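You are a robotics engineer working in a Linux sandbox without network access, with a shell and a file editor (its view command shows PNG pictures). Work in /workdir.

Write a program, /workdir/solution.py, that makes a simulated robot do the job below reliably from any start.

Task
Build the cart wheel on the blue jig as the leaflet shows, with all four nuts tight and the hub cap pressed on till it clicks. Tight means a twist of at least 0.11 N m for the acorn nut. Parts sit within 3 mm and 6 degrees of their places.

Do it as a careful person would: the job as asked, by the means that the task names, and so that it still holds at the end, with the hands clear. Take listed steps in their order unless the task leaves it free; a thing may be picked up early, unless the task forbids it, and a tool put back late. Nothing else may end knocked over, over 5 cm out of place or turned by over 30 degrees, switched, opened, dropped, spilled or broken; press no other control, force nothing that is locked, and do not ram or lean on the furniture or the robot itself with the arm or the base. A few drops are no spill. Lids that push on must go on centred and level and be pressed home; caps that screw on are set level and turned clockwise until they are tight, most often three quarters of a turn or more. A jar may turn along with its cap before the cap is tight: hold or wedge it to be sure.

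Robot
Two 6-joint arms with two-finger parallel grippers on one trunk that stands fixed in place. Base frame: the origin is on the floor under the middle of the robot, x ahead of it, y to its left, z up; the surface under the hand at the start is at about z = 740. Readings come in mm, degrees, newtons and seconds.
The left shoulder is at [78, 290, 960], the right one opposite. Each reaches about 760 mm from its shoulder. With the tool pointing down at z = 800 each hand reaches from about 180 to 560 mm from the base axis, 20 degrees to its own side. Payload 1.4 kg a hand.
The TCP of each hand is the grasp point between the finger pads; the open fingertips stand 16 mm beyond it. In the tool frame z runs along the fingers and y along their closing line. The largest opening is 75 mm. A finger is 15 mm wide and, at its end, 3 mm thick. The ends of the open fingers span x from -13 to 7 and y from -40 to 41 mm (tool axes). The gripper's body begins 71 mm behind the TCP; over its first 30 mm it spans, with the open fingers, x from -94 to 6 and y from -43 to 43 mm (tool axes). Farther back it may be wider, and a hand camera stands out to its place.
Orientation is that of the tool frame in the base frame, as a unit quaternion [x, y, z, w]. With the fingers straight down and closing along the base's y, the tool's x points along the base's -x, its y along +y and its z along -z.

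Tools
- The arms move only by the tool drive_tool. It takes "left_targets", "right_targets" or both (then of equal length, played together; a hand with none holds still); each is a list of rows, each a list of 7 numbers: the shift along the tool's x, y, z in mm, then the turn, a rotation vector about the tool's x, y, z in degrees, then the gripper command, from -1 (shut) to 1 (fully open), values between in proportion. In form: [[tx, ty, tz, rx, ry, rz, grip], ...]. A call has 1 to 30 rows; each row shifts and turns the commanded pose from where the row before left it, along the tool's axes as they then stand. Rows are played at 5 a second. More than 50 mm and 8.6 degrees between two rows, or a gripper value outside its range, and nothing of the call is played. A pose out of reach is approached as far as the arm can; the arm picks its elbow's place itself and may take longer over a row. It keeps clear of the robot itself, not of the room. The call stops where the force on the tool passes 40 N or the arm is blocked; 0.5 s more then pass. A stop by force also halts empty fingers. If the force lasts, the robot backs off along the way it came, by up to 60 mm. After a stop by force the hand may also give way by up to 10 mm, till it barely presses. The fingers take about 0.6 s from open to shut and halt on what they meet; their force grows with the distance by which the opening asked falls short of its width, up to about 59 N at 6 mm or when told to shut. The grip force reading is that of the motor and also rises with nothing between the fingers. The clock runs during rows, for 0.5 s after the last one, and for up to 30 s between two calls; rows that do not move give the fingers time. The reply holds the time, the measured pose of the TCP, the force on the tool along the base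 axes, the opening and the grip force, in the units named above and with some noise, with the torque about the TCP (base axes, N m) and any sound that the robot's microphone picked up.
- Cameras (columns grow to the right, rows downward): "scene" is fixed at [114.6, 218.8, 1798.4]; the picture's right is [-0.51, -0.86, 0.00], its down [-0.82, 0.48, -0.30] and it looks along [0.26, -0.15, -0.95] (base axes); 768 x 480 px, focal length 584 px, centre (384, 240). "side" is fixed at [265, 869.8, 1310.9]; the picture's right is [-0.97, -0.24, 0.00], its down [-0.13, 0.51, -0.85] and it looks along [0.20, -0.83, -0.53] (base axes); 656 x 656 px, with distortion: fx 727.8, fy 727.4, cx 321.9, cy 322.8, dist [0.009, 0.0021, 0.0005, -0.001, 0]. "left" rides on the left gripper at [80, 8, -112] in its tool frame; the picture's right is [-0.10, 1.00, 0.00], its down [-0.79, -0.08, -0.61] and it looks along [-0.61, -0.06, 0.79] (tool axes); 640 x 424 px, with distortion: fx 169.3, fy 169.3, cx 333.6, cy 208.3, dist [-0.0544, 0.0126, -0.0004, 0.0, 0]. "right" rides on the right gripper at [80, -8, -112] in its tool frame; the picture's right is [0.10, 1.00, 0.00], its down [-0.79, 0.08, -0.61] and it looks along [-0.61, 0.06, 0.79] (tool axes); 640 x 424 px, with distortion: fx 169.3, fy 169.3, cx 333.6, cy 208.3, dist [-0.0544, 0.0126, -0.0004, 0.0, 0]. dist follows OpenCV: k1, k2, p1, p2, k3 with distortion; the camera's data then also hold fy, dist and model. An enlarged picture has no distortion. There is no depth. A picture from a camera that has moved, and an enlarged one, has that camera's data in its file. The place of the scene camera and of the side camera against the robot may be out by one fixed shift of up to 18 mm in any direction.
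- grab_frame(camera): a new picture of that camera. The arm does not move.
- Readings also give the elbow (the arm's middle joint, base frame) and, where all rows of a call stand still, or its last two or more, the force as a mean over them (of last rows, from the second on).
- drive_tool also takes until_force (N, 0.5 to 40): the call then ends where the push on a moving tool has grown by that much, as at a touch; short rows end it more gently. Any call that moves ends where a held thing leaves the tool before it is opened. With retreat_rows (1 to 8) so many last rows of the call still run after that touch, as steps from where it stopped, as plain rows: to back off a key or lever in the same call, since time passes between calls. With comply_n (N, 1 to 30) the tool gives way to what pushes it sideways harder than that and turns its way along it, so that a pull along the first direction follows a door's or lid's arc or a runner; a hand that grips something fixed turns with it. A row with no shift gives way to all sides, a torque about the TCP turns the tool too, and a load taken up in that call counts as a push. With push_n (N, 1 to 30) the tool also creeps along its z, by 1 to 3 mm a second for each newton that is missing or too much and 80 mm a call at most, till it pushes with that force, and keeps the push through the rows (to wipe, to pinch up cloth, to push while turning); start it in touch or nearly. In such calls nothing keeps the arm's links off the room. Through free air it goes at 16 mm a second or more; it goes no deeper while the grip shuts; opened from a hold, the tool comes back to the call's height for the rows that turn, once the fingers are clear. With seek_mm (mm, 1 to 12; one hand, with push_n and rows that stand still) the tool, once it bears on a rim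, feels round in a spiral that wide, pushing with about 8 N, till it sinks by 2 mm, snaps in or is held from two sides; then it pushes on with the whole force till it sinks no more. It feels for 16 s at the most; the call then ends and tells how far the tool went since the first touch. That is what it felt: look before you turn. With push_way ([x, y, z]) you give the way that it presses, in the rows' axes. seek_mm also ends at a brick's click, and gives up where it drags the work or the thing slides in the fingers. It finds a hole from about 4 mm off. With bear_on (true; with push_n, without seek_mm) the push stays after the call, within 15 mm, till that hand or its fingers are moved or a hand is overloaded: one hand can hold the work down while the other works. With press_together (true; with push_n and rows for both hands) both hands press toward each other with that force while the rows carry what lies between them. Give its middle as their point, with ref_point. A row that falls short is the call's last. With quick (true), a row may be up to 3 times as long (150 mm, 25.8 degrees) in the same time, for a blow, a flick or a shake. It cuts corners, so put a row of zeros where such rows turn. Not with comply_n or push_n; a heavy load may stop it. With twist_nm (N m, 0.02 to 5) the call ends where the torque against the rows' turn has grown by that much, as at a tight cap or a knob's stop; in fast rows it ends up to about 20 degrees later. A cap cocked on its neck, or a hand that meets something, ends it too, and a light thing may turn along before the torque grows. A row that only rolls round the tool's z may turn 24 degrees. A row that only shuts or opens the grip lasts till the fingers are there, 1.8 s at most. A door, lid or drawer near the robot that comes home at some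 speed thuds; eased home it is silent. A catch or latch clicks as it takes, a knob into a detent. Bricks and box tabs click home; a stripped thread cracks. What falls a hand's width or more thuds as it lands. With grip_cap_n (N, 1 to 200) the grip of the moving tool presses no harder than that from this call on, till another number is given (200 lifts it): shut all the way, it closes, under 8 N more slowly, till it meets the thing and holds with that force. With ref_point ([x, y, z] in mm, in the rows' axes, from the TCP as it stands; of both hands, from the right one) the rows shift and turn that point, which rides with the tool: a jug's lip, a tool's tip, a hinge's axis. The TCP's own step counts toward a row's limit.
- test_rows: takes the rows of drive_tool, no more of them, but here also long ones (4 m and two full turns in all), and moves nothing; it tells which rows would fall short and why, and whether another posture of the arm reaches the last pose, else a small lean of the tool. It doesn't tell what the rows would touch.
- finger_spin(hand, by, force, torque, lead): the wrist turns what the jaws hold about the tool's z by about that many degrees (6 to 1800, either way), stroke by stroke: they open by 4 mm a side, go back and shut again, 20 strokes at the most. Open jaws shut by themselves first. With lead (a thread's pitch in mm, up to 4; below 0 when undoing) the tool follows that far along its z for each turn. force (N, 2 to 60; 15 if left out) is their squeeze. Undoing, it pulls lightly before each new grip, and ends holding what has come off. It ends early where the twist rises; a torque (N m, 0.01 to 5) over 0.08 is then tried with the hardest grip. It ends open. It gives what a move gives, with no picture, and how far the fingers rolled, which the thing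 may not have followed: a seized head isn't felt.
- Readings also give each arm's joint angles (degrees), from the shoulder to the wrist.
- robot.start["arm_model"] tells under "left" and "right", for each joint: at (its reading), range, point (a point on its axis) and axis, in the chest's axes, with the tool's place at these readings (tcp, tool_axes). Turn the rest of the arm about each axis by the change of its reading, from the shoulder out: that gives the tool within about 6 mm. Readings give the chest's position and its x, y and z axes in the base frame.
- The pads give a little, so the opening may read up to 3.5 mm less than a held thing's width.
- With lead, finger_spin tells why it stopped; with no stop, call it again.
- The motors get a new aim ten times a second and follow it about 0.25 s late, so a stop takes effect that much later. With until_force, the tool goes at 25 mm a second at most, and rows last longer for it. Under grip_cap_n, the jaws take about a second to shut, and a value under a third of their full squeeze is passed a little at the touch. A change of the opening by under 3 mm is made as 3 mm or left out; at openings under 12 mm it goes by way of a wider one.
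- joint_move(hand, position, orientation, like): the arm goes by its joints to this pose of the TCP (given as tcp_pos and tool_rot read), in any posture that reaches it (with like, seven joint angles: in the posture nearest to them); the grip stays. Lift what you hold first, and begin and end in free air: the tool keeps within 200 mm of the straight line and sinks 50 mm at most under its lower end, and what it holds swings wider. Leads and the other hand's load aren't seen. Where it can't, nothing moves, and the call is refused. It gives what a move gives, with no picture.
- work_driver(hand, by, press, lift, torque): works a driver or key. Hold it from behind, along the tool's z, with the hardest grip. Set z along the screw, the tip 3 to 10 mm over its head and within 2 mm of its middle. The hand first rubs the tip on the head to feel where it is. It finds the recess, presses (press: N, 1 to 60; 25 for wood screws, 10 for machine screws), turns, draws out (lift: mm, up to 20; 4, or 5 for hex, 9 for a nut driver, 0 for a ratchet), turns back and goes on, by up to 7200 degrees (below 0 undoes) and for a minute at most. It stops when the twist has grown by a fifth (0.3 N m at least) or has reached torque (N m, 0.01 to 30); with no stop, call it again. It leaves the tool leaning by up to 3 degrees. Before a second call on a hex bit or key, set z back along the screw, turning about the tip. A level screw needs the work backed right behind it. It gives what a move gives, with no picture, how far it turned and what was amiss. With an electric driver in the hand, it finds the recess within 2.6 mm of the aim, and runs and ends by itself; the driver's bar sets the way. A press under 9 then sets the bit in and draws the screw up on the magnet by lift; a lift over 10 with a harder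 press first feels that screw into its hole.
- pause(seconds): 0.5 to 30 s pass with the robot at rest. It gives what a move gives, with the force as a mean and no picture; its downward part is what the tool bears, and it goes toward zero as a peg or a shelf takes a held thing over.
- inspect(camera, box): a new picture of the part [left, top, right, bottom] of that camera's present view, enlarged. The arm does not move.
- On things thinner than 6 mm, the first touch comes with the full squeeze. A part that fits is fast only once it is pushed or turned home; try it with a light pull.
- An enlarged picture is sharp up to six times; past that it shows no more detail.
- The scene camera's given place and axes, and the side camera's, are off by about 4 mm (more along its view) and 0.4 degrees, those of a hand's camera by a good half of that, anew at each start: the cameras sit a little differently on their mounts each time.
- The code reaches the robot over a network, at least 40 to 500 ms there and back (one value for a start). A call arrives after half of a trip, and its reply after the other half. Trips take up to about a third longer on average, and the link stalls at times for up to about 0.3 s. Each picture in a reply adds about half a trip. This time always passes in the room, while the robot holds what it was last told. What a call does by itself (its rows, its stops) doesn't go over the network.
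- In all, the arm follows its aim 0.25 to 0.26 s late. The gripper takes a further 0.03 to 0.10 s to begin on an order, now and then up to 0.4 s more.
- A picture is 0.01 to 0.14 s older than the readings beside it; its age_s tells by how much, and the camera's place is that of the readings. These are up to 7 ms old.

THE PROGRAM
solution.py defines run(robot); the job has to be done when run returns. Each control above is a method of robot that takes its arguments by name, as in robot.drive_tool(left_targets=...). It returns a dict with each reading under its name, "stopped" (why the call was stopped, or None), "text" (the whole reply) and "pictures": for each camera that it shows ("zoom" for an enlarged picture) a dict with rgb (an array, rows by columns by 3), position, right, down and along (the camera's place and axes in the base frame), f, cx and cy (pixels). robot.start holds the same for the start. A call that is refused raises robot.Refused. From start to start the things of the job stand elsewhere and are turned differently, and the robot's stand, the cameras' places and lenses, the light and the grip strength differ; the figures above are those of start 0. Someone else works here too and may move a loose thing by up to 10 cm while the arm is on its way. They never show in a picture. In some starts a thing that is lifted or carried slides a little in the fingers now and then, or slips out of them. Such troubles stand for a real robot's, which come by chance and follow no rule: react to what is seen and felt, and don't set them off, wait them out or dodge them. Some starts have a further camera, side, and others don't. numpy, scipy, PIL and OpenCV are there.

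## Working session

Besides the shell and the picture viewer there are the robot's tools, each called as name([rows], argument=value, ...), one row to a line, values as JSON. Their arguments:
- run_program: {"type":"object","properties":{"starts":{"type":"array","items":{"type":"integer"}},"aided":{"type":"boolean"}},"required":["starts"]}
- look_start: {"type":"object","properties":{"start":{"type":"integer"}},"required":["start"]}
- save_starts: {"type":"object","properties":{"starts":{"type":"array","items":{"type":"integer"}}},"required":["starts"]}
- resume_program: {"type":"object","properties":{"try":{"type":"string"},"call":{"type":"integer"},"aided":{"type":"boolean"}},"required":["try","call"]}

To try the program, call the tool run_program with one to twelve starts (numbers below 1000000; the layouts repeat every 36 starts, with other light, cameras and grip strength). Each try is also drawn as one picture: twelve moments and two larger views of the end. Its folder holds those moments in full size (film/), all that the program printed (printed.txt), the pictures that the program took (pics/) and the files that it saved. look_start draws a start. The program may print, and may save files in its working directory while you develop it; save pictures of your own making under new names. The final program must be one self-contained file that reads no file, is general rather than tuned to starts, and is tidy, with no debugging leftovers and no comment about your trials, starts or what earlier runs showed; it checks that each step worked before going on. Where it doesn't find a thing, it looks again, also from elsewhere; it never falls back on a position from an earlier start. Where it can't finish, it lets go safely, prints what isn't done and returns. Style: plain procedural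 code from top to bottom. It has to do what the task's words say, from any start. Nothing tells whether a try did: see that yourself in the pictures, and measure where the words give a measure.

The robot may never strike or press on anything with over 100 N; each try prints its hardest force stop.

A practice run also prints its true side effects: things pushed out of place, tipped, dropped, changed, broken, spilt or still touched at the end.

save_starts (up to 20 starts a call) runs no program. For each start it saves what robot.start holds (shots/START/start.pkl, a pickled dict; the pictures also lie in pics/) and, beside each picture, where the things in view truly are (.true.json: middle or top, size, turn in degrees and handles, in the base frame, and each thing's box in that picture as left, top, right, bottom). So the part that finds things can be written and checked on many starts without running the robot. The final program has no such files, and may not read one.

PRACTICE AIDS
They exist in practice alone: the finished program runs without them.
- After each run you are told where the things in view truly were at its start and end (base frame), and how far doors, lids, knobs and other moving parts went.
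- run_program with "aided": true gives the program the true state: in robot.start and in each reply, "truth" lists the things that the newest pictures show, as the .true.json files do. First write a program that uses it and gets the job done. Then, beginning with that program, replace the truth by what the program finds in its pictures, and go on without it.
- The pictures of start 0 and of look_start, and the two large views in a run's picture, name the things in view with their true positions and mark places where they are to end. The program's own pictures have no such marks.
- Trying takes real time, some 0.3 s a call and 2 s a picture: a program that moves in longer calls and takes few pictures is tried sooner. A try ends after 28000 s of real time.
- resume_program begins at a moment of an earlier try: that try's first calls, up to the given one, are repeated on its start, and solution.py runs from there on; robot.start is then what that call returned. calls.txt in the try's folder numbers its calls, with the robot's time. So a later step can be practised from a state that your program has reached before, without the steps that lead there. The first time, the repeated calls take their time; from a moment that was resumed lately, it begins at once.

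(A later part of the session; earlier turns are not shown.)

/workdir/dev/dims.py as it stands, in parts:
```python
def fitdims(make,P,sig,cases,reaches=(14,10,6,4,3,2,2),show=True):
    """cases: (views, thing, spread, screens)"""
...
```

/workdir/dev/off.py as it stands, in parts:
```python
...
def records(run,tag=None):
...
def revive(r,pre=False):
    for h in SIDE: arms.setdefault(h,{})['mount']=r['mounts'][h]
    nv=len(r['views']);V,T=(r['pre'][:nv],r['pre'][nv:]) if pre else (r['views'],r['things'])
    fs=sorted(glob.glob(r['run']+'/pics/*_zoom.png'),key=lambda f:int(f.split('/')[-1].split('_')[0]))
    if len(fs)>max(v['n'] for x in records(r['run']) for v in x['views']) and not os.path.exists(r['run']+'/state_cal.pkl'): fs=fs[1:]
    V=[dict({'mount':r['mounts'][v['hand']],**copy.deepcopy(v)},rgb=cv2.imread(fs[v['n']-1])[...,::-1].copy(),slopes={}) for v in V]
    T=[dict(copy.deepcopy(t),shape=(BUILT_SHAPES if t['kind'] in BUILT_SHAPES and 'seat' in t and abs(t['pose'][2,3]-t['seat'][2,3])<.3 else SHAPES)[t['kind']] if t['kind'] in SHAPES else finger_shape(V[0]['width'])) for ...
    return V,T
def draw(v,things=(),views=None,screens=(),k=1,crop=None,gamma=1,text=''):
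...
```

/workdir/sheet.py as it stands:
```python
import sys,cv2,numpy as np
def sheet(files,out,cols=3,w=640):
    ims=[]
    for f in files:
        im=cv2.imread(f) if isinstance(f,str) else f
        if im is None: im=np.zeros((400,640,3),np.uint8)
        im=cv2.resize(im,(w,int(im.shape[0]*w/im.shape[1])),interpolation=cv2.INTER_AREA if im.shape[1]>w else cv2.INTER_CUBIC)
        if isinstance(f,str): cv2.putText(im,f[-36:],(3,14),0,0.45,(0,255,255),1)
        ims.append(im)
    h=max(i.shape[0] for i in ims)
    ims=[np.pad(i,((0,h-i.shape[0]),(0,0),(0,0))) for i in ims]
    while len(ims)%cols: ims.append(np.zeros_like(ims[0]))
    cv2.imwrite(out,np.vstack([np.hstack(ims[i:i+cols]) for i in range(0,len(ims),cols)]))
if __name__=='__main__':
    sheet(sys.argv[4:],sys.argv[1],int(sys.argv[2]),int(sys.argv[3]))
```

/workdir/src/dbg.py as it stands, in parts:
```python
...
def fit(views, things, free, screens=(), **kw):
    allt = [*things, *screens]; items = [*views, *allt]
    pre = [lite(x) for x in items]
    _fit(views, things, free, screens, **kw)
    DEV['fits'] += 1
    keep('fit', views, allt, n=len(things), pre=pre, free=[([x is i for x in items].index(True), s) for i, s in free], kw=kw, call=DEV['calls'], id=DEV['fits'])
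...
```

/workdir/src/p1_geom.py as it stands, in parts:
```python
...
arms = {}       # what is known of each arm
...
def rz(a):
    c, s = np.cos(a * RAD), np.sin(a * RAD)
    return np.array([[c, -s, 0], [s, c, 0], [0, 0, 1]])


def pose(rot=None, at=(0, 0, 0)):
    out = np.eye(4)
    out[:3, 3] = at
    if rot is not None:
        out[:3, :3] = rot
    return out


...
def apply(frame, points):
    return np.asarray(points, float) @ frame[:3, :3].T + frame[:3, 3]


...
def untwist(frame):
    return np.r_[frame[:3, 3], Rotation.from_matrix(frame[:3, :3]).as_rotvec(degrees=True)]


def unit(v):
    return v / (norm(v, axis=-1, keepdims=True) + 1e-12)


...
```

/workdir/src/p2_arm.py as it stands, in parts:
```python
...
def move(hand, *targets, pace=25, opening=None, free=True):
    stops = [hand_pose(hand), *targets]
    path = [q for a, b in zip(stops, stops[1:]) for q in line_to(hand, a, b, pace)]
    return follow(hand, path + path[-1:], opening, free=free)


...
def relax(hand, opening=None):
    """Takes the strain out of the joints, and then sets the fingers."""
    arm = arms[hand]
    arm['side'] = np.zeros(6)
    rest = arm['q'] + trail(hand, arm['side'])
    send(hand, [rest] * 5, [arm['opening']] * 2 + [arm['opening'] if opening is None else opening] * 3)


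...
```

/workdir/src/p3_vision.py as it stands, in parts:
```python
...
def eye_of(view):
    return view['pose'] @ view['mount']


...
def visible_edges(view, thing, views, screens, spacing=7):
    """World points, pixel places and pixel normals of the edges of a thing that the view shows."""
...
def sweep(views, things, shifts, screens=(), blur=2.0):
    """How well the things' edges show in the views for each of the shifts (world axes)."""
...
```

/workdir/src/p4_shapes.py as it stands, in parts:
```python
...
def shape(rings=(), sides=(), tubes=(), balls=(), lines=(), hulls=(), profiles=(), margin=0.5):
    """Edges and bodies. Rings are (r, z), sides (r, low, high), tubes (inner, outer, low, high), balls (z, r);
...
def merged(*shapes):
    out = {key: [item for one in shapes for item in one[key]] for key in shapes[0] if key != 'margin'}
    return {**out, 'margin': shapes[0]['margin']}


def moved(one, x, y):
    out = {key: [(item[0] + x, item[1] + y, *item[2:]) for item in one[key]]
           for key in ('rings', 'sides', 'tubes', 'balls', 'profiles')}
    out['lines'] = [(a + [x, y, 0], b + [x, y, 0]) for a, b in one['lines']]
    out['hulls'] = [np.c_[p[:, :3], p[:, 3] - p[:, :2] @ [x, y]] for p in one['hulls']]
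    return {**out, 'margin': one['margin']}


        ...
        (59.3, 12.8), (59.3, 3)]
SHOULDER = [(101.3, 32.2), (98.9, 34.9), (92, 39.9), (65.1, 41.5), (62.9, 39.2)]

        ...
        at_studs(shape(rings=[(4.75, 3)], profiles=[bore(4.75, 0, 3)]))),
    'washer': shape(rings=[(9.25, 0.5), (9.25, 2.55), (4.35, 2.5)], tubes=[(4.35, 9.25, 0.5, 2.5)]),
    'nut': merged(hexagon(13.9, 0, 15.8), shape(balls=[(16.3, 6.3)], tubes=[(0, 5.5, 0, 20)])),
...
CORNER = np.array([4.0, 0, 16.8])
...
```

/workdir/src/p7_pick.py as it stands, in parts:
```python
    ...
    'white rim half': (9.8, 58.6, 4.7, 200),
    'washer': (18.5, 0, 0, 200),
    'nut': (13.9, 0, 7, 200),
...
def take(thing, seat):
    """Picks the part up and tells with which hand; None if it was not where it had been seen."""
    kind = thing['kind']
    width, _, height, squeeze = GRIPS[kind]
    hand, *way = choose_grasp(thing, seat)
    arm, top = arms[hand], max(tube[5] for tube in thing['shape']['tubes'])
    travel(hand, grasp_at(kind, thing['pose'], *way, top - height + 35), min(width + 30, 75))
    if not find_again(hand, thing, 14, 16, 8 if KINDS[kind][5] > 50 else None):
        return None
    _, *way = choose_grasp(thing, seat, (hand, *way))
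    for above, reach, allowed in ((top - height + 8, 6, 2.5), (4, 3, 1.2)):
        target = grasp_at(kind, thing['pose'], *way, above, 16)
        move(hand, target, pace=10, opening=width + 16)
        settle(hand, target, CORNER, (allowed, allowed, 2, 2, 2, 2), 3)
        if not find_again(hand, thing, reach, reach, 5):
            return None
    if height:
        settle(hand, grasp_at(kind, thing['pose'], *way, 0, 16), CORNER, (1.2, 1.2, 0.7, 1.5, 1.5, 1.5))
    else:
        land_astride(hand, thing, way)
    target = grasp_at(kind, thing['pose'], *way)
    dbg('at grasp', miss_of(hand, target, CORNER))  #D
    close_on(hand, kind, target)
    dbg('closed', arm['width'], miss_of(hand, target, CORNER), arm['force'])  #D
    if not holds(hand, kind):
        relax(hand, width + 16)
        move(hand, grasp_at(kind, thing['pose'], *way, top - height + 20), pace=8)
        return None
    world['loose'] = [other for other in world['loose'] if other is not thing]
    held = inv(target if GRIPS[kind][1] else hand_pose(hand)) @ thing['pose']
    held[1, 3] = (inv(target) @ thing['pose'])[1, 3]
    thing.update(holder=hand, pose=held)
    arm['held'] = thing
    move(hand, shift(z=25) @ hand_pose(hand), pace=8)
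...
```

View /workdir/v/a.png

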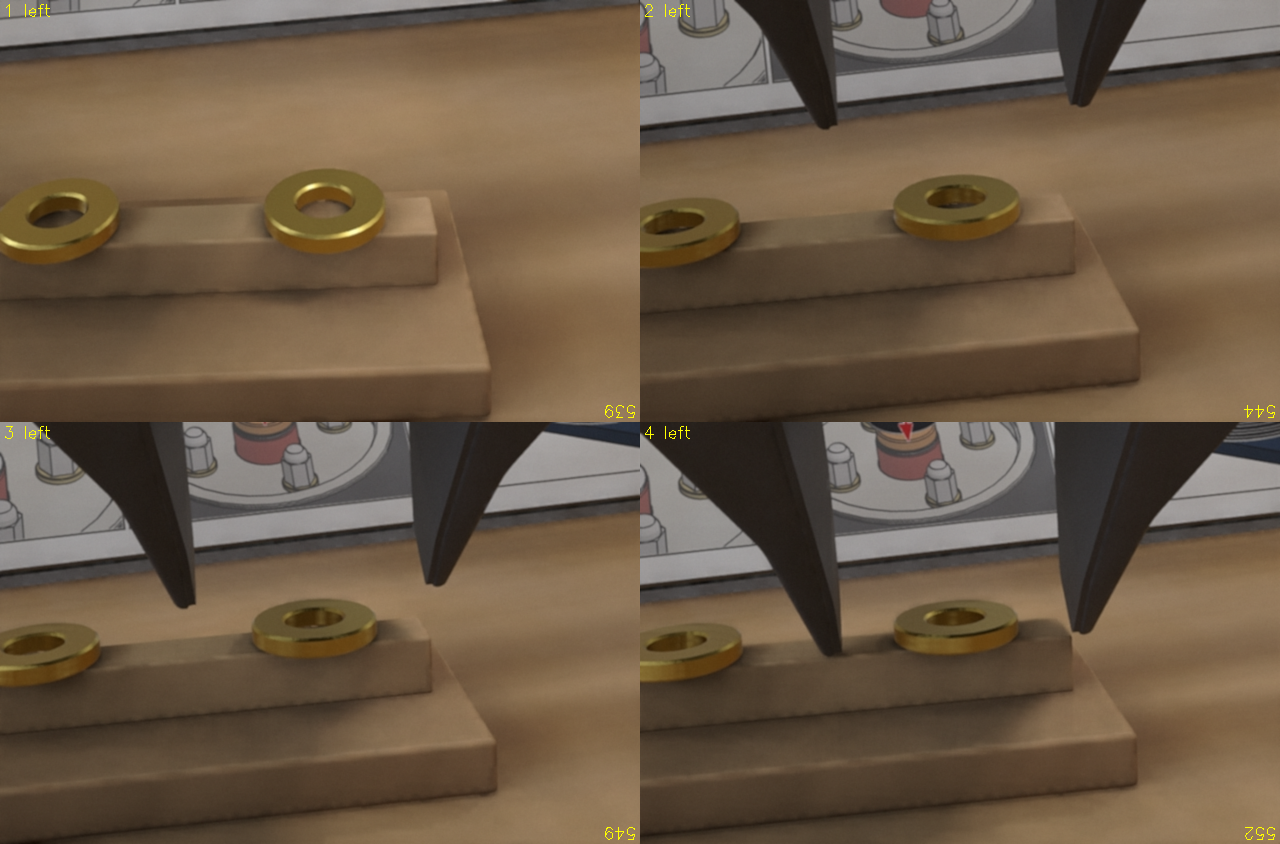

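```bash
cd /workdir && ls shots/8/pics/*true* ; python - <<'E'
import json,glob,numpy as np
for s in (0,2,3,8,12):
    fs=glob.glob(f'shots/{s}/**/*scene.true.json',recursive=True)
    if not fs: print(s,'none');continue
    d=json.load(open(fs[0]))
    if s==8: print(json.dumps(d)[:1500])
    T=d if isinstance(d,list) else d.get('things',d)
    W=[t for t in T if 'washer' in t['name'] or 'rail' in t['name'] or 'rack' in t['name']]
    for w in W: print(s,{k:v for k,v in w.items() if k!='box'})
E
cat dev/dims.py; cat runs/027_start8/printed.txt | tail -20
```

```text
0 none
2 none
3 {'name': 'yellow zinc washer', 'centre': [668.0, 258.0, 758.0], 'size': [19.0, 19.0, 3.0], 'yaw': -96.0, 'tilt': 0, 'foot_top_z': [757.0, 760.0]}
3 {'name': 'yellow zinc washer', 'centre': [663.0, 216.0, 758.0], 'size': [19.0, 19.0, 3.0], 'yaw': -96.0, 'tilt': 0, 'foot_top_z': [757.0, 760.0]}
3 {'name': 'yellow zinc washer', 'centre': [658.0, 174.0, 758.0], 'size': [19.0, 19.0, 3.0], 'yaw': -96.0, 'tilt': 0, 'foot_top_z': [757.0, 760.0]}
3 {'name': 'yellow zinc washer', 'centre': [654.0, 133.0, 758.0], 'size': [19.0, 19.0, 3.0], 'yaw': -96.0, 'tilt': 0, 'foot_top_z': [757.0, 760.0]}
8 none
12 {'name': 'yellow zinc washer', 'centre': [570.0, 328.0, 758.0], 'size': [19.0, 19.0, 3.0], 'yaw': -86.0, 'tilt': 0, 'foot_top_z': [757.0, 760.0]}
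12 {'name': 'yellow zinc washer', 'centre': [573.0, 286.0, 758.0], 'size': [19.0, 19.0, 3.0], 'yaw': -86.0, 'tilt': 0, 'foot_top_z': [757.0, 760.0]}
12 {'name': 'yellow zinc washer', 'centre': [576.0, 244.0, 758.0], 'size': [19.0, 19.0, 3.0], 'yaw': -86.0, 'tilt': 0, 'foot_top_z': [757.0, 760.0]}
12 {'name': 'yellow zinc washer', 'centre': [579.0, 202.0, 758.0], 'size': [19.0, 19.0, 3.0], 'yaw': -86.0, 'tilt': 0, 'foot_top_z': [757.0, 760.0]}
def fitdims(make,P,sig,cases,reaches=(14,10,6,4,3,2,2),show=True):
    """cases: (views, thing, spread, screens)"""
    keys=[k for k in P if sig.get(k,sig['*'])>0];P=dict(P);P0=dict(P);n=len(keys)
    start=[c[1]['pose'].copy() for c in cases]
    for reach in reaches:
        S=make(P);dS=[make({**P,k:P[k]+1e-5}) for k in keys];R=[];
        for ci,(views,t,spread,screens) in enumerate(cases):
            t['shape']=S
            for v in views:
                sc=list(screens)+([fingers_of(u) for u in views] if t['kind']!='fingers' else [])
                pts,spots,nor=visible_edges(v,t,views,sc)
                if not len(pts): continue
                eye=eye_of(v);pl=place_of(t,views);le=apply(inv(pl),eye[:3,3]);sp=7*norm(le)/v['f'];allp=outline(S,le,sp)[0]
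                idx=norm(apply(inv(pl),pts)[:,None]-allp[None],axis=2).argmin(1)
                seen=apply(inv(eye),pts);pull=(np.c_[nor,-(nor*seen[:,:2]).sum(1)/seen[:,2]]*v['f']/seen[:,2:])@eye[:3,:3].T
                J=np.zeros((len(pts),n+6*len(cases)))
                for j,s in enumerate(dS):
                    o=outline(s,le,sp)[0]
                    if o.shape==allp.shape: J[:,j]=(((o-allp)[idx]/1e-5)@pl[:3,:3].T*pull).sum(1)
                J[:,n+6*ci:n+6*ci+6]=pose_rows(pl,pts,pull);R.append((J,*nearest_edges(v,spots,nor,reach)))
        J,d,w=(np.concatenate(c) for c in zip(*R))
        firm=np.r_[[sig.get(k,sig['*']) for k in keys],np.concatenate([np.maximum(c[2],1e-3) for c in cases])]**-2.
        back=np.r_[[P0[k]-P[k] for k in keys],-np.concatenate([untwist(inv(s)@c[1]['pose']) for s,c in zip(start,cases)])]
        x=np.zeros(len(firm));b=max(reach/3,.8)
        for _ in range(6):
            W=.3*w/(1+((d-J@x)/b)**2)**2/b**2;H=J.T@(J*W[:,None])+np.diag(firm);x=np.linalg.solve(H,J.T@(W*d)+firm*back)
        for k,dx in zip(keys,x): P[k]+=dx
        for ci,c in enumerate(cases): c[1]['pose']=c[1]['pose']@twist(x[n+6*ci:n+6*ci+6])
    sd=np.sqrt(np.diag(inv(H)))
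    if show: print(' '.join(f'{k}={P[k]:.2f}({s:.2f})' for k,s in zip(keys,sd)),'match %.2f'%(w*(abs(d-J@x)<1.3)).mean())
    for c in cases: c[1]['shape']=make(P)
    return Pls: cannot access 'shots/8/pics/*true*': No such file or directory
```

```bash
cd /workdir && cat > /tmp/w.py <<'E'
exec(open('dev/off.py').read());exec(open('dev/dims.py').read())
R=records('027_start8','fit')
def one(P): return shape(rings=[(P['R'],P['lo']),(P['R2'],P['hi']),(P['r'],P['hi2'])],tubes=[(P['r'],min(P['R'],P['R2'])-.05,P['lo']+.05,min(P['hi'],P['hi2'])-.05)])
def make(P): return merged(one(P),moved(one(P),0,42))
P=dict(R=9.25,R2=9.25,r=4.35,lo=.5,hi=2.55,hi2=2.5)
cases=[];ims=[]
for r in R:
    if r['things'][0]['kind']!='washer' or r['id']>4: continue
    V,T=revive(r);t=T[0];best=None
    for yaw in np.arange(-20,20,1.):
        u=dict(t,shape=make(P),pose=t['pose']@pose(rz(yaw)));s=sweep(V,[u],np.zeros((1,3)))[0]
        if best is None or s>best[0]: best=(s,yaw,u)
    u=best[2];p0=u['pose'].copy();fit(V,[u],[(u,[3,3,3,2,2,3])],reaches=(10,6,4,3,2,2));print(r['id'],best[:2],u['match'],untwist(inv(p0)@u['pose']))
    cases.append((V,u,[5,5,5,2,2,3],[]))
st=[c[1]['pose'].copy() for c in cases]
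P=fitdims(make,P,{'*':.5,'lo':0},cases,reaches=(6,4,3,3,2,2,2))
for c,s in zip(cases,st): print(untwist(inv(s)@c[1]['pose']));ims.append(draw(c[0][0],[c[1]])[::-1,::-1].copy())
sheet(ims,'v/a.png',2,640)
E
python /tmp/w.py
```

```text
1 (np.float64(0.8869086371527778), np.float64(-10.0)) 0.8053388595581055 [ 1.97 -0.02 -1.24 -0.31 -1.13 -0.15]
2 (np.float64(0.8828834533691406), np.float64(-10.0)) 0.6889545917510986 [ 2.52 -0.26 -1.08 -0.42 -1.12 -1.09]
3 (np.float64(0.8412772284613715), np.float64(-11.0)) 0.6831222176551819 [ 3.16 -0.24 -1.19 -0.14 -2.05  0.19]
4 (np.float64(0.8330454508463542), np.float64(-10.0)) 0.6366671323776245 [ 3.74 -0.38 -1.15 -0.21 -2.28 -0.54]
R=9.35(0.05) R2=9.46(0.04) r=4.25(0.04) hi=2.88(0.05) hi2=2.84(0.05) match 0.89
[ 1.41  0.11 -1.2   0.54  0.97  0.92]
[ 1.69  0.02 -0.99  0.55  0.68  1.66]
[ 1.07  0.   -0.63  0.51  1.45  1.43]
[ 0.89  0.02 -0.54  0.34  1.42  1.06]
```

View /workdir/v/a.png

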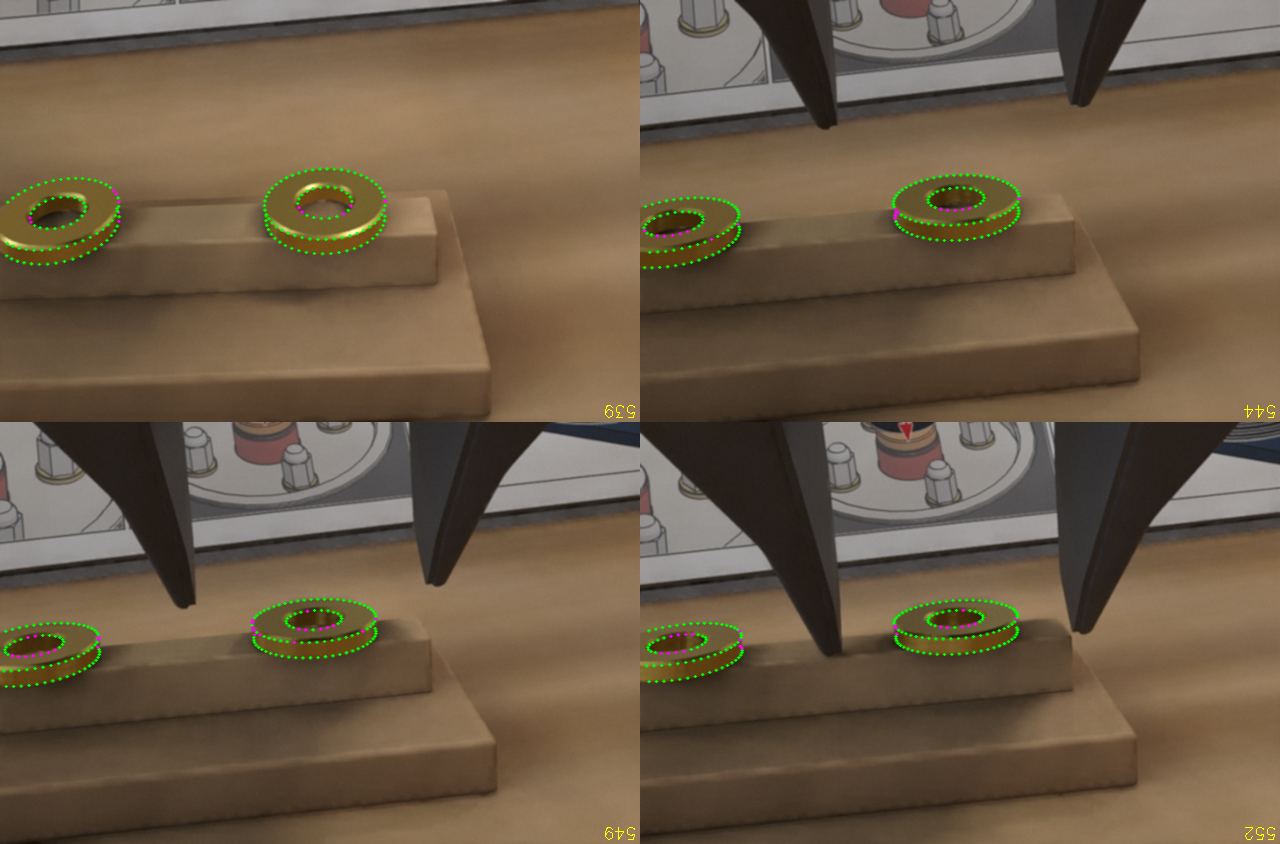

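```bash
cd /workdir && cat > /tmp/w.py <<'E'
exec(open('dev/off.py').read());exec(open('dev/dims.py').read())
def one(P):
    R,r,c,h,d=P['R'],P['r'],P['c'],P['h'],P['d']
    return shape(profiles=[[(r+1.5,h),(r+d,h),(r,h-d),(r,d),(r+d,0),(R-c,0),(R,c),(R,h-c),(R-c,h),(r+1.5,h)]],sides=[(R,0,h)],rings=[(P['Rt'],P['ht'])][:RING],tubes=[(r+.2,R-.2,.3,h-.3)])
def make(P): return merged(one(P),moved(one(P),0,42))
RING=int(os.environ.get('RING',0))
P=dict(R=9.5,r=4.3,c=.4,d=.4,h=3,Rt=9.45,ht=2.6)
cases=[];ims=[];names=[]
for run in ['027_start8','013_start0','013_start2','013_start8','012_start12','012_start3']:
  seen=set()
  try: RR=records(run,'fit')
  except Exception as e: print(run,e);continue
  for r in RR:
    if r['things'][0]['kind']!='washer' or r['things'][0]['match']<.65 or r['call'] in seen: continue
    seen.add(r['call'])
    V,T=revive(r);t=T[0];best=None
    for yaw in np.r_[np.arange(-20,20,1.),np.arange(160,200,1.)]:
        u=dict(t,shape=moved(one(P),0,42),pose=pose(rz(yaw),t['pose'][:3,3]));s=sweep(V,[u],np.zeros((1,3)))[0]
        if best is None or s>best[0]: best=(s,yaw,u)
    u=best[2];u['shape']=make(P);p0=u['pose'].copy();fit(V,[u],[(u,[3,3,3,2,2,3])],reaches=(10,6,4,3,2,2))
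    e=apply(inv(u['pose']),eye_of(V[0])[:3,3])
    n2=len(visible_edges(V[0],dict(u,shape=moved(one(P),0,42)),V,[])[0]);n1=len(visible_edges(V[0],dict(u,shape=one(P)),V,[])[0])
    print(run,r['id'],'%.2f %.0f %.2f'%(*best[:2],u['match']),n1,n2,'dist %.0f elev %.0f px/mm %.1f'%(norm(e),np.degrees(np.arcsin(e[2]/norm(e))),V[0]['f']/norm(e)))
    if u['match']>.7 and n2>.6*n1: cases.append((V,u,[5,5,5,2,2,3],[]));names.append((run,r['id']))
st=[c[1]['pose'].copy() for c in cases]
P=fitdims(make,P,{'*':.4},cases,reaches=(4,3,3,2,2,2))
for c,s,nm in zip(cases,st,names):
    u=c[1];V=c[0];w=dict(u,shape=one(P));fit(V,[w],[(w,[5,5,5,.7,.7,0])],reaches=(7,4,3,2,2));ray=unit(u['pose'][:3,3]-eye_of(V[0])[:3,3])
    print(nm,'single-pair depth %.2f match %.2f'%((w['pose'][:3,3]-u['pose'][:3,3])@ray,w['match']));ims.append(draw(V[0],[w],k=2,crop=w)[::-1,::-1].copy())
sheet(ims[:12],'v/a.png',4,300)
E
python /tmp/w.py;  RING=1 python /tmp/w.py | grep -v dist
```

```text
027_start8 1 0.80 -10 0.85 70 63 dist 167 elev 33 px/mm 5.8
027_start8 2 0.85 -10 0.94 74 56 dist 156 elev 23 px/mm 6.5
027_start8 3 0.91 -10 0.90 72 56 dist 154 elev 20 px/mm 6.5
027_start8 4 0.78 -10 0.89 70 55 dist 154 elev 18 px/mm 6.5
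027_start8 10 0.90 -10 0.90 82 60 dist 149 elev 33 px/mm 6.6
027_start8 11 0.72 -10 0.86 78 64 dist 153 elev 29 px/mm 6.5
027_start8 12 0.67 -11 0.89 78 65 dist 154 elev 29 px/mm 6.5
027_start8 13 0.73 -10 0.87 78 64 dist 154 elev 30 px/mm 6.5
027_start8 15 0.98 -5 0.76 36 36 dist 365 elev 50 px/mm 2.7
027_start8 20 0.82 -5 0.83 72 60 dist 168 elev 31 px/mm 5.8
027_start8 21 0.78 -5 0.90 72 58 dist 156 elev 22 px/mm 6.4
027_start8 22 0.86 -6 0.93 72 57 dist 154 elev 19 px/mm 6.5
027_start8 23 0.73 -5 0.91 70 55 dist 153 elev 18 px/mm 6.6
027_start8 24 0.69 -6 0.89 69 52 dist 154 elev 18 px/mm 6.5
027_start8 26 0.42 164 0.45 34 34 dist 378 elev 48 px/mm 2.6
027_start8 30 0.93 170 0.83 32 32 dist 403 elev 45 px/mm 2.4
027_start8 31 0.37 162 0.40 66 64 dist 184 elev 33 px/mm 5.3
027_start8 34 0.44 164 0.36 34 34 dist 377 elev 48 px/mm 2.6
013_start0 31 0.89 179 0.83 32 32 dist 423 elev 46 px/mm 2.4
013_start0 33 0.89 -3 0.91 32 32 dist 419 elev 47 px/mm 2.4
013_start0 35 0.87 -2 0.91 32 32 dist 423 elev 46 px/mm 2.4
013_start0 37 0.95 -3 0.87 32 32 dist 419 elev 47 px/mm 2.4
013_start2 35 0.83 199 0.80 32 32 dist 424 elev 46 px/mm 2.4
013_start2 37 0.82 197 0.80 29 30 dist 438 elev 45 px/mm 2.3
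013_start2 167 0.79 19 0.88 29 29 dist 450 elev 42 px/mm 2.2
013_start2 169 0.80 198 0.88 30 30 dist 443 elev 43 px/mm 2.2
013_start8 33 0.92 -11 0.81 29 29 dist 453 elev 43 px/mm 2.2
013_start8 35 0.88 -10 0.73 30 29 dist 451 elev 44 px/mm 2.2
013_start8 169 0.91 -10 0.82 34 34 dist 386 elev 47 px/mm 2.5
013_start8 171 0.93 171 0.79 34 34 dist 380 elev 48 px/mm 2.6
012_start3 62 0.89 -6 0.85 30 30 dist 452 elev 44 px/mm 2.2
012_start3 64 0.89 175 0.89 30 29 dist 452 elev 44 px/mm 2.2
012_start3 66 0.89 175 0.92 30 30 dist 456 elev 43 px/mm 2.2
012_start3 68 0.88 -5 0.79 30 30 dist 456 elev 43 px/mm 2.2
R=9.46(0.02) r=4.39(0.04) c=0.40(0.05) d=0.38(0.07) h=2.97(0.05) Rt=9.45(0.40) ht=2.60(0.40) match 0.88
('027_start8', 1) single-pair depth 0.59 match 0.89
('027_start8', 2) single-pair depth 0.17 match 0.94
('027_start8', 3) single-pair depth 0.45 match 0.93
('027_start8', 4) single-pair depth -0.25 match 0.92
('027_start8', 10) single-pair depth -0.14 match 0.90
('027_start8', 11) single-pair depth -0.65 match 0.90
('027_start8', 12) single-pair depth -0.80 match 0.90
('027_start8', 13) single-pair depth -0.44 match 0.90
('027_start8', 15) single-pair depth 0.05 match 0.80
('027_start8', 20) single-pair depth 0.80 match 0.86
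('027_start8', 21) single-pair depth 1.11 match 0.93
('027_start8', 22) single-pair depth 0.20 match 0.92
('027_start8', 23) single-pair depth -0.07 match 0.96
('027_start8', 24) single-pair depth 0.25 match 0.97
('027_start8', 30) single-pair depth -0.49 match 0.81
('013_start0', 31) single-pair depth -0.05 match 0.88
('013_start0', 33) single-pair depth -0.47 match 0.97
('013_start0', 35) single-pair depth -0.46 match 0.91
('013_start0', 37) single-pair depth -0.31 match 0.82
('013_start2', 35) single-pair depth -0.15 match 0.81
('013_start2', 37) single-pair depth 0.49 match 0.83
('013_start2', 167) single-pair depth 0.13 match 0.79
('013_start2', 169) single-pair depth 0.14 match 0.95
('013_start8', 33) single-pair depth -0.19 match 0.76
('013_start8', 35) single-pair depth -0.01 match 0.76
('013_start8', 169) single-pair depth 0.76 match 0.81
('013_start8', 171) single-pair depth -0.18 match 0.82
('012_start3', 62) single-pair depth -0.12 match 0.80
('012_start3', 64) single-pair depth -0.18 match 0.86
('012_start3', 66) single-pair depth -0.01 match 0.87
('012_start3', 68) single-pair depth 0.06 match 0.85
R=9.49(0.02) r=4.81(0.02) c=0.53(0.04) d=-0.02(0.02) h=3.00(0.03) Rt=9.52(0.02) ht=2.65(0.02) match 0.81
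('027_start8', 1) single-pair depth 0.24 match 0.93
('027_start8', 2) single-pair depth 0.10 match 0.86
('027_start8', 3) single-pair depth 0.21 match 0.90
('027_start8', 4) single-pair depth -0.42 match 0.88
('027_start8', 10) single-pair depth -0.16 match 0.84
('027_start8', 11) single-pair depth -0.47 match 0.87
('027_start8', 12) single-pair depth -0.84 match 0.80
('027_start8', 13) single-pair depth -0.39 match 0.86
('027_start8', 15) single-pair depth 0.36 match 0.69
('027_start8', 20) single-pair depth 0.59 match 0.85
('027_start8', 21) single-pair depth 0.61 match 0.78
('027_start8', 22) single-pair depth 0.41 match 0.82
('027_start8', 23) single-pair depth -0.15 match 0.85
('027_start8', 24) single-pair depth 0.31 match 0.86
('027_start8', 30) single-pair depth -0.29 match 0.80
('013_start0', 31) single-pair depth 0.19 match 0.90
('013_start0', 33) single-pair depth 0.32 match 0.88
('013_start0', 35) single-pair depth 0.02 match 0.88
('013_start0', 37) single-pair depth -0.71 match 0.80
('013_start2', 35) single-pair depth 0.18 match 0.77
('013_start2', 37) single-pair depth 0.40 match 0.80
('013_start2', 167) single-pair depth -0.04 match 0.73
('013_start2', 169) single-pair depth -0.12 match 0.81
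('013_start8', 33) single-pair depth 0.23 match 0.81
('013_start8', 35) single-pair depth 0.41 match 0.66
('013_start8', 169) single-pair depth 1.10 match 0.69
('013_start8', 171) single-pair depth -1.24 match 0.77
('012_start3', 62) single-pair depth -0.40 match 0.86
('012_start3', 64) single-pair depth -0.41 match 0.78
('012_start3', 66) single-pair depth -0.35 match 0.83
('012_start3', 68) single-pair depth 0.17 match 0.81
```

View /workdir/v/a.png

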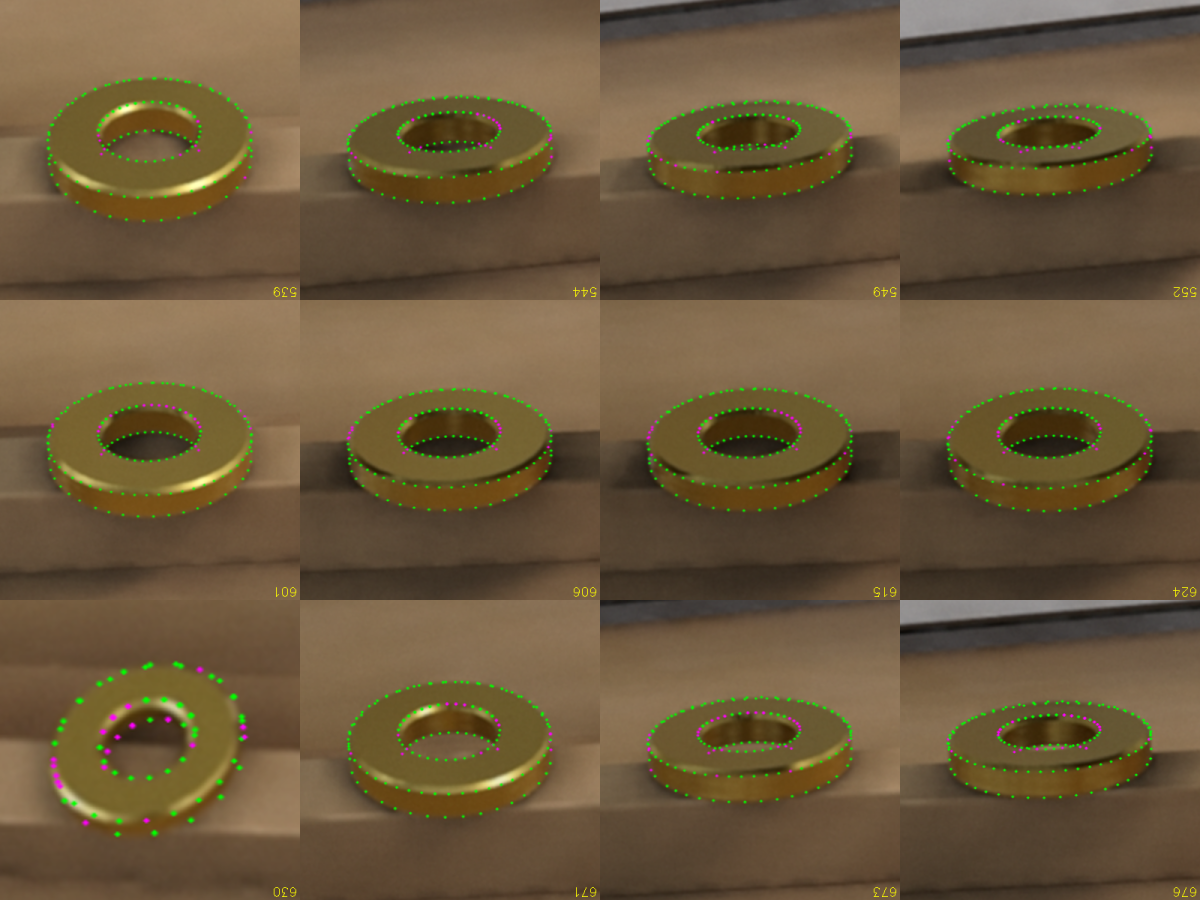

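```bash
cd /workdir && python - <<'E'
import re
p='src/p4_shapes.py';s=open(p).read()
s=s.replace("""    'washer': shape(rings=[(9.25, 0.5), (9.25, 2.55), (4.35, 2.5)], tubes=[(4.35, 9.25, 0.5, 2.5)]),""",
"""    'washer': shape(profiles=[WASHER + WASHER[:2]], sides=[(9.47, 0, 3)], tubes=[(4.6, 9.3, 0.3, 2.7)]),""")
s=s.replace("""SHOULDER = [""","""WASHER = [(4.8, 3), (4.4, 2.6), (4.4, 0.4), (4.8, 0), (9.07, 0), (9.47, 0.4), (9.47, 2.6), (9.07, 3)]
SHOULDER = [""")
open(p,'w').write(s)
p='src/p7_pick.py';s=open(p).read()
s=s.replace("'washer': (18.5, 0, 0, 200)","'washer': (19, 0, 0, 200)")
s=s.replace("""    arm, top = arms[hand], max(tube[5] for tube in thing['shape']['tubes'])
""","""    arm, top, spare = arms[hand], max(tube[5] for tube in thing['shape']['tubes']), 16 if height else 8
""")
s=s.replace("""*way, above, 16)
        move(hand, target, pace=10, opening=width + 16)""","""*way, above, spare)
        move(hand, target, pace=10, opening=width + spare)""")
s=s.replace("*way, 0, 16), CORNER","*way, 0, spare), CORNER").replace("relax(hand, width + 16)","relax(hand, width + spare)")
open(p,'w').write(s)
E
./st 14 026_start8/state_10
```

```text
call 536
```

resume_program(try="026_start8", call=536)

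```text
start 8: the program ran to its end; ended at 936 s after 173 calls; force stops 0; side effects: none; picture: runs/028_start8/film.png
truly, at the start (base frame, mm): 
truly, at the end (base frame, mm): red rim half middle [510.0, 25.0, 778.0], turned -90.0 degrees; white rim half middle [509.0, 25.0, 793.0], turned -92.0 degrees; ribbed cart tire middle [510.0, 25.0, 776.0], turned -88.0 degrees; flanged bearing middle [510.0, 25.0, 801.0], turned -38.0 degrees; orange dust seal middle [355.0, -344.0, 744.0], turned -58.0 degrees; rim bolt middle [538.0, 53.0, 788.0], turned -30.0 degrees; yellow zinc washer middle [481.0, 54.0, 789.0], turned -134.0 degrees; rim bolt middle [481.0, 53.0, 788.0], turned -89.0 degrees; yellow zinc washer middle [481.0, -2.0, 789.0], turned 171.0 degrees; rim bolt middle [538.0, -3.0, 788.0], turned -90.0 degrees; yellow zinc washer middle [538.0, 53.0, 789.0], turned -116.0 degrees; rim bolt middle [481.0, -3.0, 788.0], turned -90.0 degrees; yellow zinc washer middle [537.0, -3.0, 789.0], turned -100.0 degrees; acorn nut middle [411.0, -379.0, 751.0], turned 7.0 degrees; acorn nut middle [567.0, -431.0, 751.0], turned 38.0 degrees; acorn nut middle [445.0, -372.0, 751.0], turned 30.0 degrees
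```

```bash
cd /workdir && ./lg | head -90
```

```text
[536|0s] STEP 10 ('washer', (28.28, -28.28))
[536|0s] grasp washer ((-4.47771012332721), 'left', (-5), 42, 0)
[539|733s] find_again washer 0.90 71 [2.62 -1.43 -2.55 0.21 -0.12 -0.]
[539|733s] grasp washer ((-4.466725003282267), 'left', (-10), 42, 0)
[543|738s] find_again washer 0.89 72 [1.09 -0.97 0.24 0.04 -0.14 0.]
[546|740s] find_again washer 0.89 72 [-0.38 -0.03 0.12 0.13 -0.14 0.]
[554|749s] find_again washer 0.94 72 [-0.96 0.37 -0.26 0.15 -0.09 0.]
[554|749s] landed [-2.19 0.28 -1.34]
[563|759s] find_again washer 0.93 73 [0.5 -0.74 -0.4 0.03 -0.26 0.]
[563|759s] landed [-1.03 -0.21 -1.63]
[566|763s] find_again washer 0.93 72 [-0.63 0.16 0.21 0.06 -0.1 0.]
[566|763s] landed [-1.74 0.02 -1.29]
[573|771s] find_again washer 0.94 72 [0.15 -0.18 0.22 0.22 -0.08 -0.]
[573|771s] landed [-1.1 -0.05 -1.09]
[573|771s] at grasp [-1.09 0.14 -1.09 0.03 -0.38 0.53]
[574|773s] closed 17.60 [-1.3 0.18 -1.2 0.01 -0.32 0.54] [-3.5 1. 2.4]
[576|775s] in hand 17.60 0.92 61 [0.36 -0.03 -0.18 0.05 0.4 -0.] [-1.4 0.7 -1.8]
[580|783s] sight 10 [('upp', 0.88, 187), ('whi', 0.95, 180), ('was', 0.93, 55)] [0.81 -0.16 -0.25 -0.05 -0.29 0.] [-1.76 0.22 -1.49] [-0.78 0.32 -1.53]
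[583|786s] sight 12 [('upp', 0.89, 228), ('whi', 0.84, 246), ('was', 0.77, 53)] [-0.33 0.05 0.17 -0.03 -0.3 0.] [0.83 -0.44 0.38] [-0.45 0.23 0.37]
[585|789s] line 2 6.55 [-0.81 0.38 0.55 0.7 -0.93 -1.47]
[587|789s] sight 14 [('upp', 0.89, 231), ('whi', 0.83, 241), ('was', 0.82, 49)] [0.03 -0.04 0.06 -0.12 -0.76 0.] [0.32 0.41 0.13] [-0.07 0.24 0.09]
[590|793s] line 3 7.21 [-0.36 0.22 1.21 -0.48 -1.77 0.57]
[592|793s] sight 16 [('upp', 0.89, 229), ('whi', 0.82, 246), ('was', 0.77, 55)] [-0.31 0.04 0.12 0.03 -0.03 0.] [-0.07 -0.01 0.27] [0.1 0.2 0.13]
[592|793s] line 0 7.17 [-0.44 0.21 1.17 -0.4 -1.82 0.54]
[595|796s] sight 18 [('upp', 0.86, 225), ('whi', 0.75, 272), ('was', 0.98, 41)] [0.01 -0.02 -0.15 0.13 0.88 -0.] [-0.45 -0.11 -0.41] [0.28 0.09 0.18]
[595|796s] enter [-0.97 0.6 7.99 0.42 -0.28 0.46] [-3.3 1.7 1.1]
[596|799s] lead 1 [-1.43 0.75 -0.04 0.63 -0.02 0.42] [0.1 -0.8 3.4]
[598|799s] sight 20 [('upp', 0.81, 211), ('whi', 0.8, 258), ('was', 0.78, 19)] [0.29 -0.06 -0.03 -0.05 -0.22 0.] [-0.42 -0.07 0.54] [0.36 0.86 -0.43]
[602|804s] sight 22 [('upp', 0.89, 219), ('whi', 0.93, 250), ('was', 0.91, 34)] [-1. 0.46 -0.25 -0.07 -0.41 -0.] [0.69 0.43 -0.09] [0.32 -0.24 0.01]
[602|804s] RESTS washer [-0.99 0.49 -0.25 -0.08 -0.41 -0.] 0.91
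[602|804s] CHECKPOINT 11 real 110 cpu 5
[602|804s] STEP 11 ('washer', (28.28, 28.28))
[602|804s] grasp washer ((-5.9279307116351365), 'left', (-5), 42, 0)
[604|810s] find_again washer 0.89 69 [5.03 -1.65 -2. 0.12 -0.53 0.]
[604|810s] grasp washer ((-5.922872076917813), 'left', (-5), 42, 0)
[606|812s] find_again washer 0.93 72 [-0.66 0.01 0.69 0.18 -0.18 -0.]
[609|815s] find_again washer 0.93 74 [-0.96 -0.3 1.05 0.1 -0.3 -0.]
[614|820s] find_again washer 0.97 72 [-0.5 0.29 -0.55 0.21 -0.17 0.]
[614|820s] landed [-0.52 0.4 -1.09]
[614|820s] at grasp [-0.49 0.45 -1.09 -0.08 -0.09 1.23]
[615|822s] closed 17.60 [-0.94 0.43 -1.19 -0.08 0.01 1.22] [-3.2 0.1 3.5]
[617|824s] in hand 17.60 0.93 61 [0.51 -0.04 -0.1 -0.02 0. 0.] [-1.1 -0.1 -2.9]
[620|829s] sight 29 [('upp', 0.79, 195), ('whi', 0.94, 234), ('was', 0.81, 49)] [-0.51 0.07 0.12 0.06 0.75 0.] [-0.69 -0.12 0.46] [-0.57 -0.46 -0.11]
[623|831s] sight 31 [('upp', 0.77, 209), ('whi', 0.9, 263), ('was', 0.9, 48)] [-0.43 0.04 0.18 0. -0.07 -0.] [0.74 -0.32 0.38] [-0.32 -0.06 0.34]
[623|831s] line 0 5.21 [-0.73 -0.04 0. 0.09 0.05 0.32]
[626|834s] sight 33 [('upp', 0.73, 209), ('whi', 0.9, 286), ('was', 0.91, 37)] [-0.19 0.04 0.04 0.03 0.4 0.] [-0.27 0.33 -0.2] [0.26 -0.03 -0.38]
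[626|834s] enter [-1.9 0.6 6.63 0.78 1.35 0.18] [-3.5 1.4 2.2]
[627|837s] lead 1 [-1.08 0.06 -0.11 0.52 0.91 0.19] [0. -0.4 5.]
[629|837s] sight 35 [('upp', 0.73, 213), ('whi', 0.9, 262), ('was', 0.81, 21)] [-0.11 -0. -0.19 -0.19 -1.7 -0.] [-0.4 0.1 0.26] [0.25 0.11 -0.14]
[633|842s] sight 37 [('upp', 0.86, 197), ('whi', 0.89, 283), ('was', 0.68, 25)] [-0.29 -0.38 -0.41 0.32 -0.42 -0.] [0.79 1.04 0.83] [0.28 -0.03 0.02]
[633|842s] RESTS washer [-0.39 -0.28 -0.41 0.19 -0.5 -0.] 0.68
[633|842s] CHECKPOINT 12 real 184 cpu 8
[633|842s] STEP 12 ('washer', (-28.28, -28.28))
[633|842s] grasp washer ((-6.722996626272534), 'left', (0), 42, 0)
[635|848s] find_again washer 0.97 72 [2.42 -2.43 -1.21 0.29 -0.22 0.]
[635|848s] grasp washer ((-6.7242994277160815), 'left', (0), 42, 0)
[637|850s] find_again washer 0.83 72 [0.53 -0.2 0.43 0.2 -0.13 -0.]
[642|855s] find_again washer 0.89 72 [0.05 -0.34 0.73 0.09 -0.16 0.]
[649|863s] find_again washer 0.89 73 [-0.64 0.74 -0.92 0.23 -0.24 0.]
[649|863s] landed [-0.16 0.54 -0.93]
[649|863s] at grasp [-0.16 0.54 -0.93 -0.45 -0.28 -0.96]
[650|865s] closed 16.40 [-0.67 0.56 -0.95 -0.44 -0.18 -0.96] [-5.1 -0.2 2.2]
[652|867s] in hand 16.40 0.71 52 [1.71 -0.03 0.79 0.04 -0.14 -0.] [0.4 0. -2.6]
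[655|873s] sight 46 [('upp', 0.76, 156), ('tyr', 0.87, 119), ('whi', 0.92, 224), ('was', 0.56, 56)] [-1.99 -0.05 -1.4 -0. 0.99 0.01] [0.37 0.01 -0.61] [-0.39 -0.32 -0.43]
[658|876s] sight 49 [('upp', 0.81, 154), ('whi', 0.82, 253), ('was', 0.6, 42)] [1.84 0.03 1.27 0. 1.33 0.01] [0.09 0.31 0.72] [-0.12 0.25 0.09]
[659|878s] line 1 6.23 [0.05 0.05 0.23 1.66 0.3 -0.26]
[661|878s] sight 52 [('upp', 0.71, 157), ('whi', 0.94, 250), ('was', 0.75, 51)] [2.03 0.04 -0.55 0.03 -0.54 -0.] [0.37 -0.6 0.23] [-0.4 0.27 -0.06]
[663|881s] line 2 4.39 [-0.26 0.27 0. 1.77 -0.54 -2.7]
[665|881s] sight 54 [('upp', 0.76, 162), ('whi', 0.91, 260), ('was', 0.77, 53)] [-0.13 -0.01 0.08 0.01 -0.8 -0.] [0.29 0.25 -0.12] [0.17 0.15 -0.08]
[665|881s] line 0 4.36 [-0.13 0.75 0. 1.01 -0.72 -2.61]
[668|884s] sight 56 [('upp', 0.78, 165), ('whi', 0.85, 261), ('was', 0.8, 44)] [0.05 0.02 -0.06 0.02 0.16 0.] [-0.8 0.51 -0.02] [0.03 -0.03 -0.03]
[668|884s] enter [-0.56 0.91 7.57 1.57 0.12 -2.53] [-2.1 0.9 1.8]
[669|887s] lead 1 [-0.61 0. 0.14 0.74 -0.31 -2.75] [1.6 0.8 6.8]
[671|887s] sight 58 [('upp', 0.77, 165), ('whi', 0.89, 242), ('was', 0.76, 31)] [-0.82 -0.04 0.18 0.03 0.01 0.] [-0.3 0.35 0.19] [0.13 0.24 -0.02]
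[675|892s] sight 60 [('upp', 0.63, 177), ('tyr', 0.73, 123), ('whi', 0.74, 286), ('was', 0.82, 44)] [-0.5 -0.35 0.3 0.47 0.69 0.] [0.83 0.28 0.91] [-0.83 0.65 0.33]
[675|892s] RESTS washer [-0.49 0.36 0.3 0.8 -0.23 0.] 0.82
[675|892s] CHECKPOINT 13 real 283 cpu 13
[675|892s] STEP 13 ('washer', (-28.28, 28.28))
[675|892s] grasp washer ((-4.328766457906269), 'left', (5), 42, 0)
[677|899s] find_again washer 0.92 70 [2.41 -2.27 -0.73 0.25 -0.01 0.]
[677|899s] grasp washer ((-4.319824961308263), 'left', (5), 42, 0)
[680|902s] find_again washer 0.93 72 [1.02 0.41 0.66 0.21 -0.19 -0.]
[683|905s] find_again washer 0.86 73 [-1.38 -0.25 0.12 0.23 -0.42 -0.]
[685|907s] find_again washer 0.83 72 [0.08 0.27 -0.5 0.17 -0.08 0.]
[685|907s] landed [-0.77 0.19 -0.97]
[685|907s] at grasp [-0.79 0.12 -0.97 0.07 -0.06 0.09]
[686|910s] closed 16.60 [-1.03 0.38 -0.75 0.06 -0.02 0.13] [-4.7 -0.9 3.8]
[688|911s] in hand 16.60 0.71 58 [0.92 -0.04 0.49 0.13 -0.45 0.] [-0.8 -0.6 -2.7]
[691|917s] sight 68 [('upp', 0.44, 101), ('tyr', 0.7, 104), ('whi', 0.98, 327), ('was', 0.88, 42)] [1.91 0.14 -0.63 0.01 0.19 -0.] [-0.2 0.48 0.16] [0.38 -0.3 0.44]
[694|920s] sight 70 [('upp', 0.53, 113), ('whi', 0.96, 326), ('was', 0.88, 41)] [-0.22 -0.04 0.07 -0.01 0.43 -0.] [0.85 -0.3 -0.23] [-0.22 -0.14 0.11]
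```

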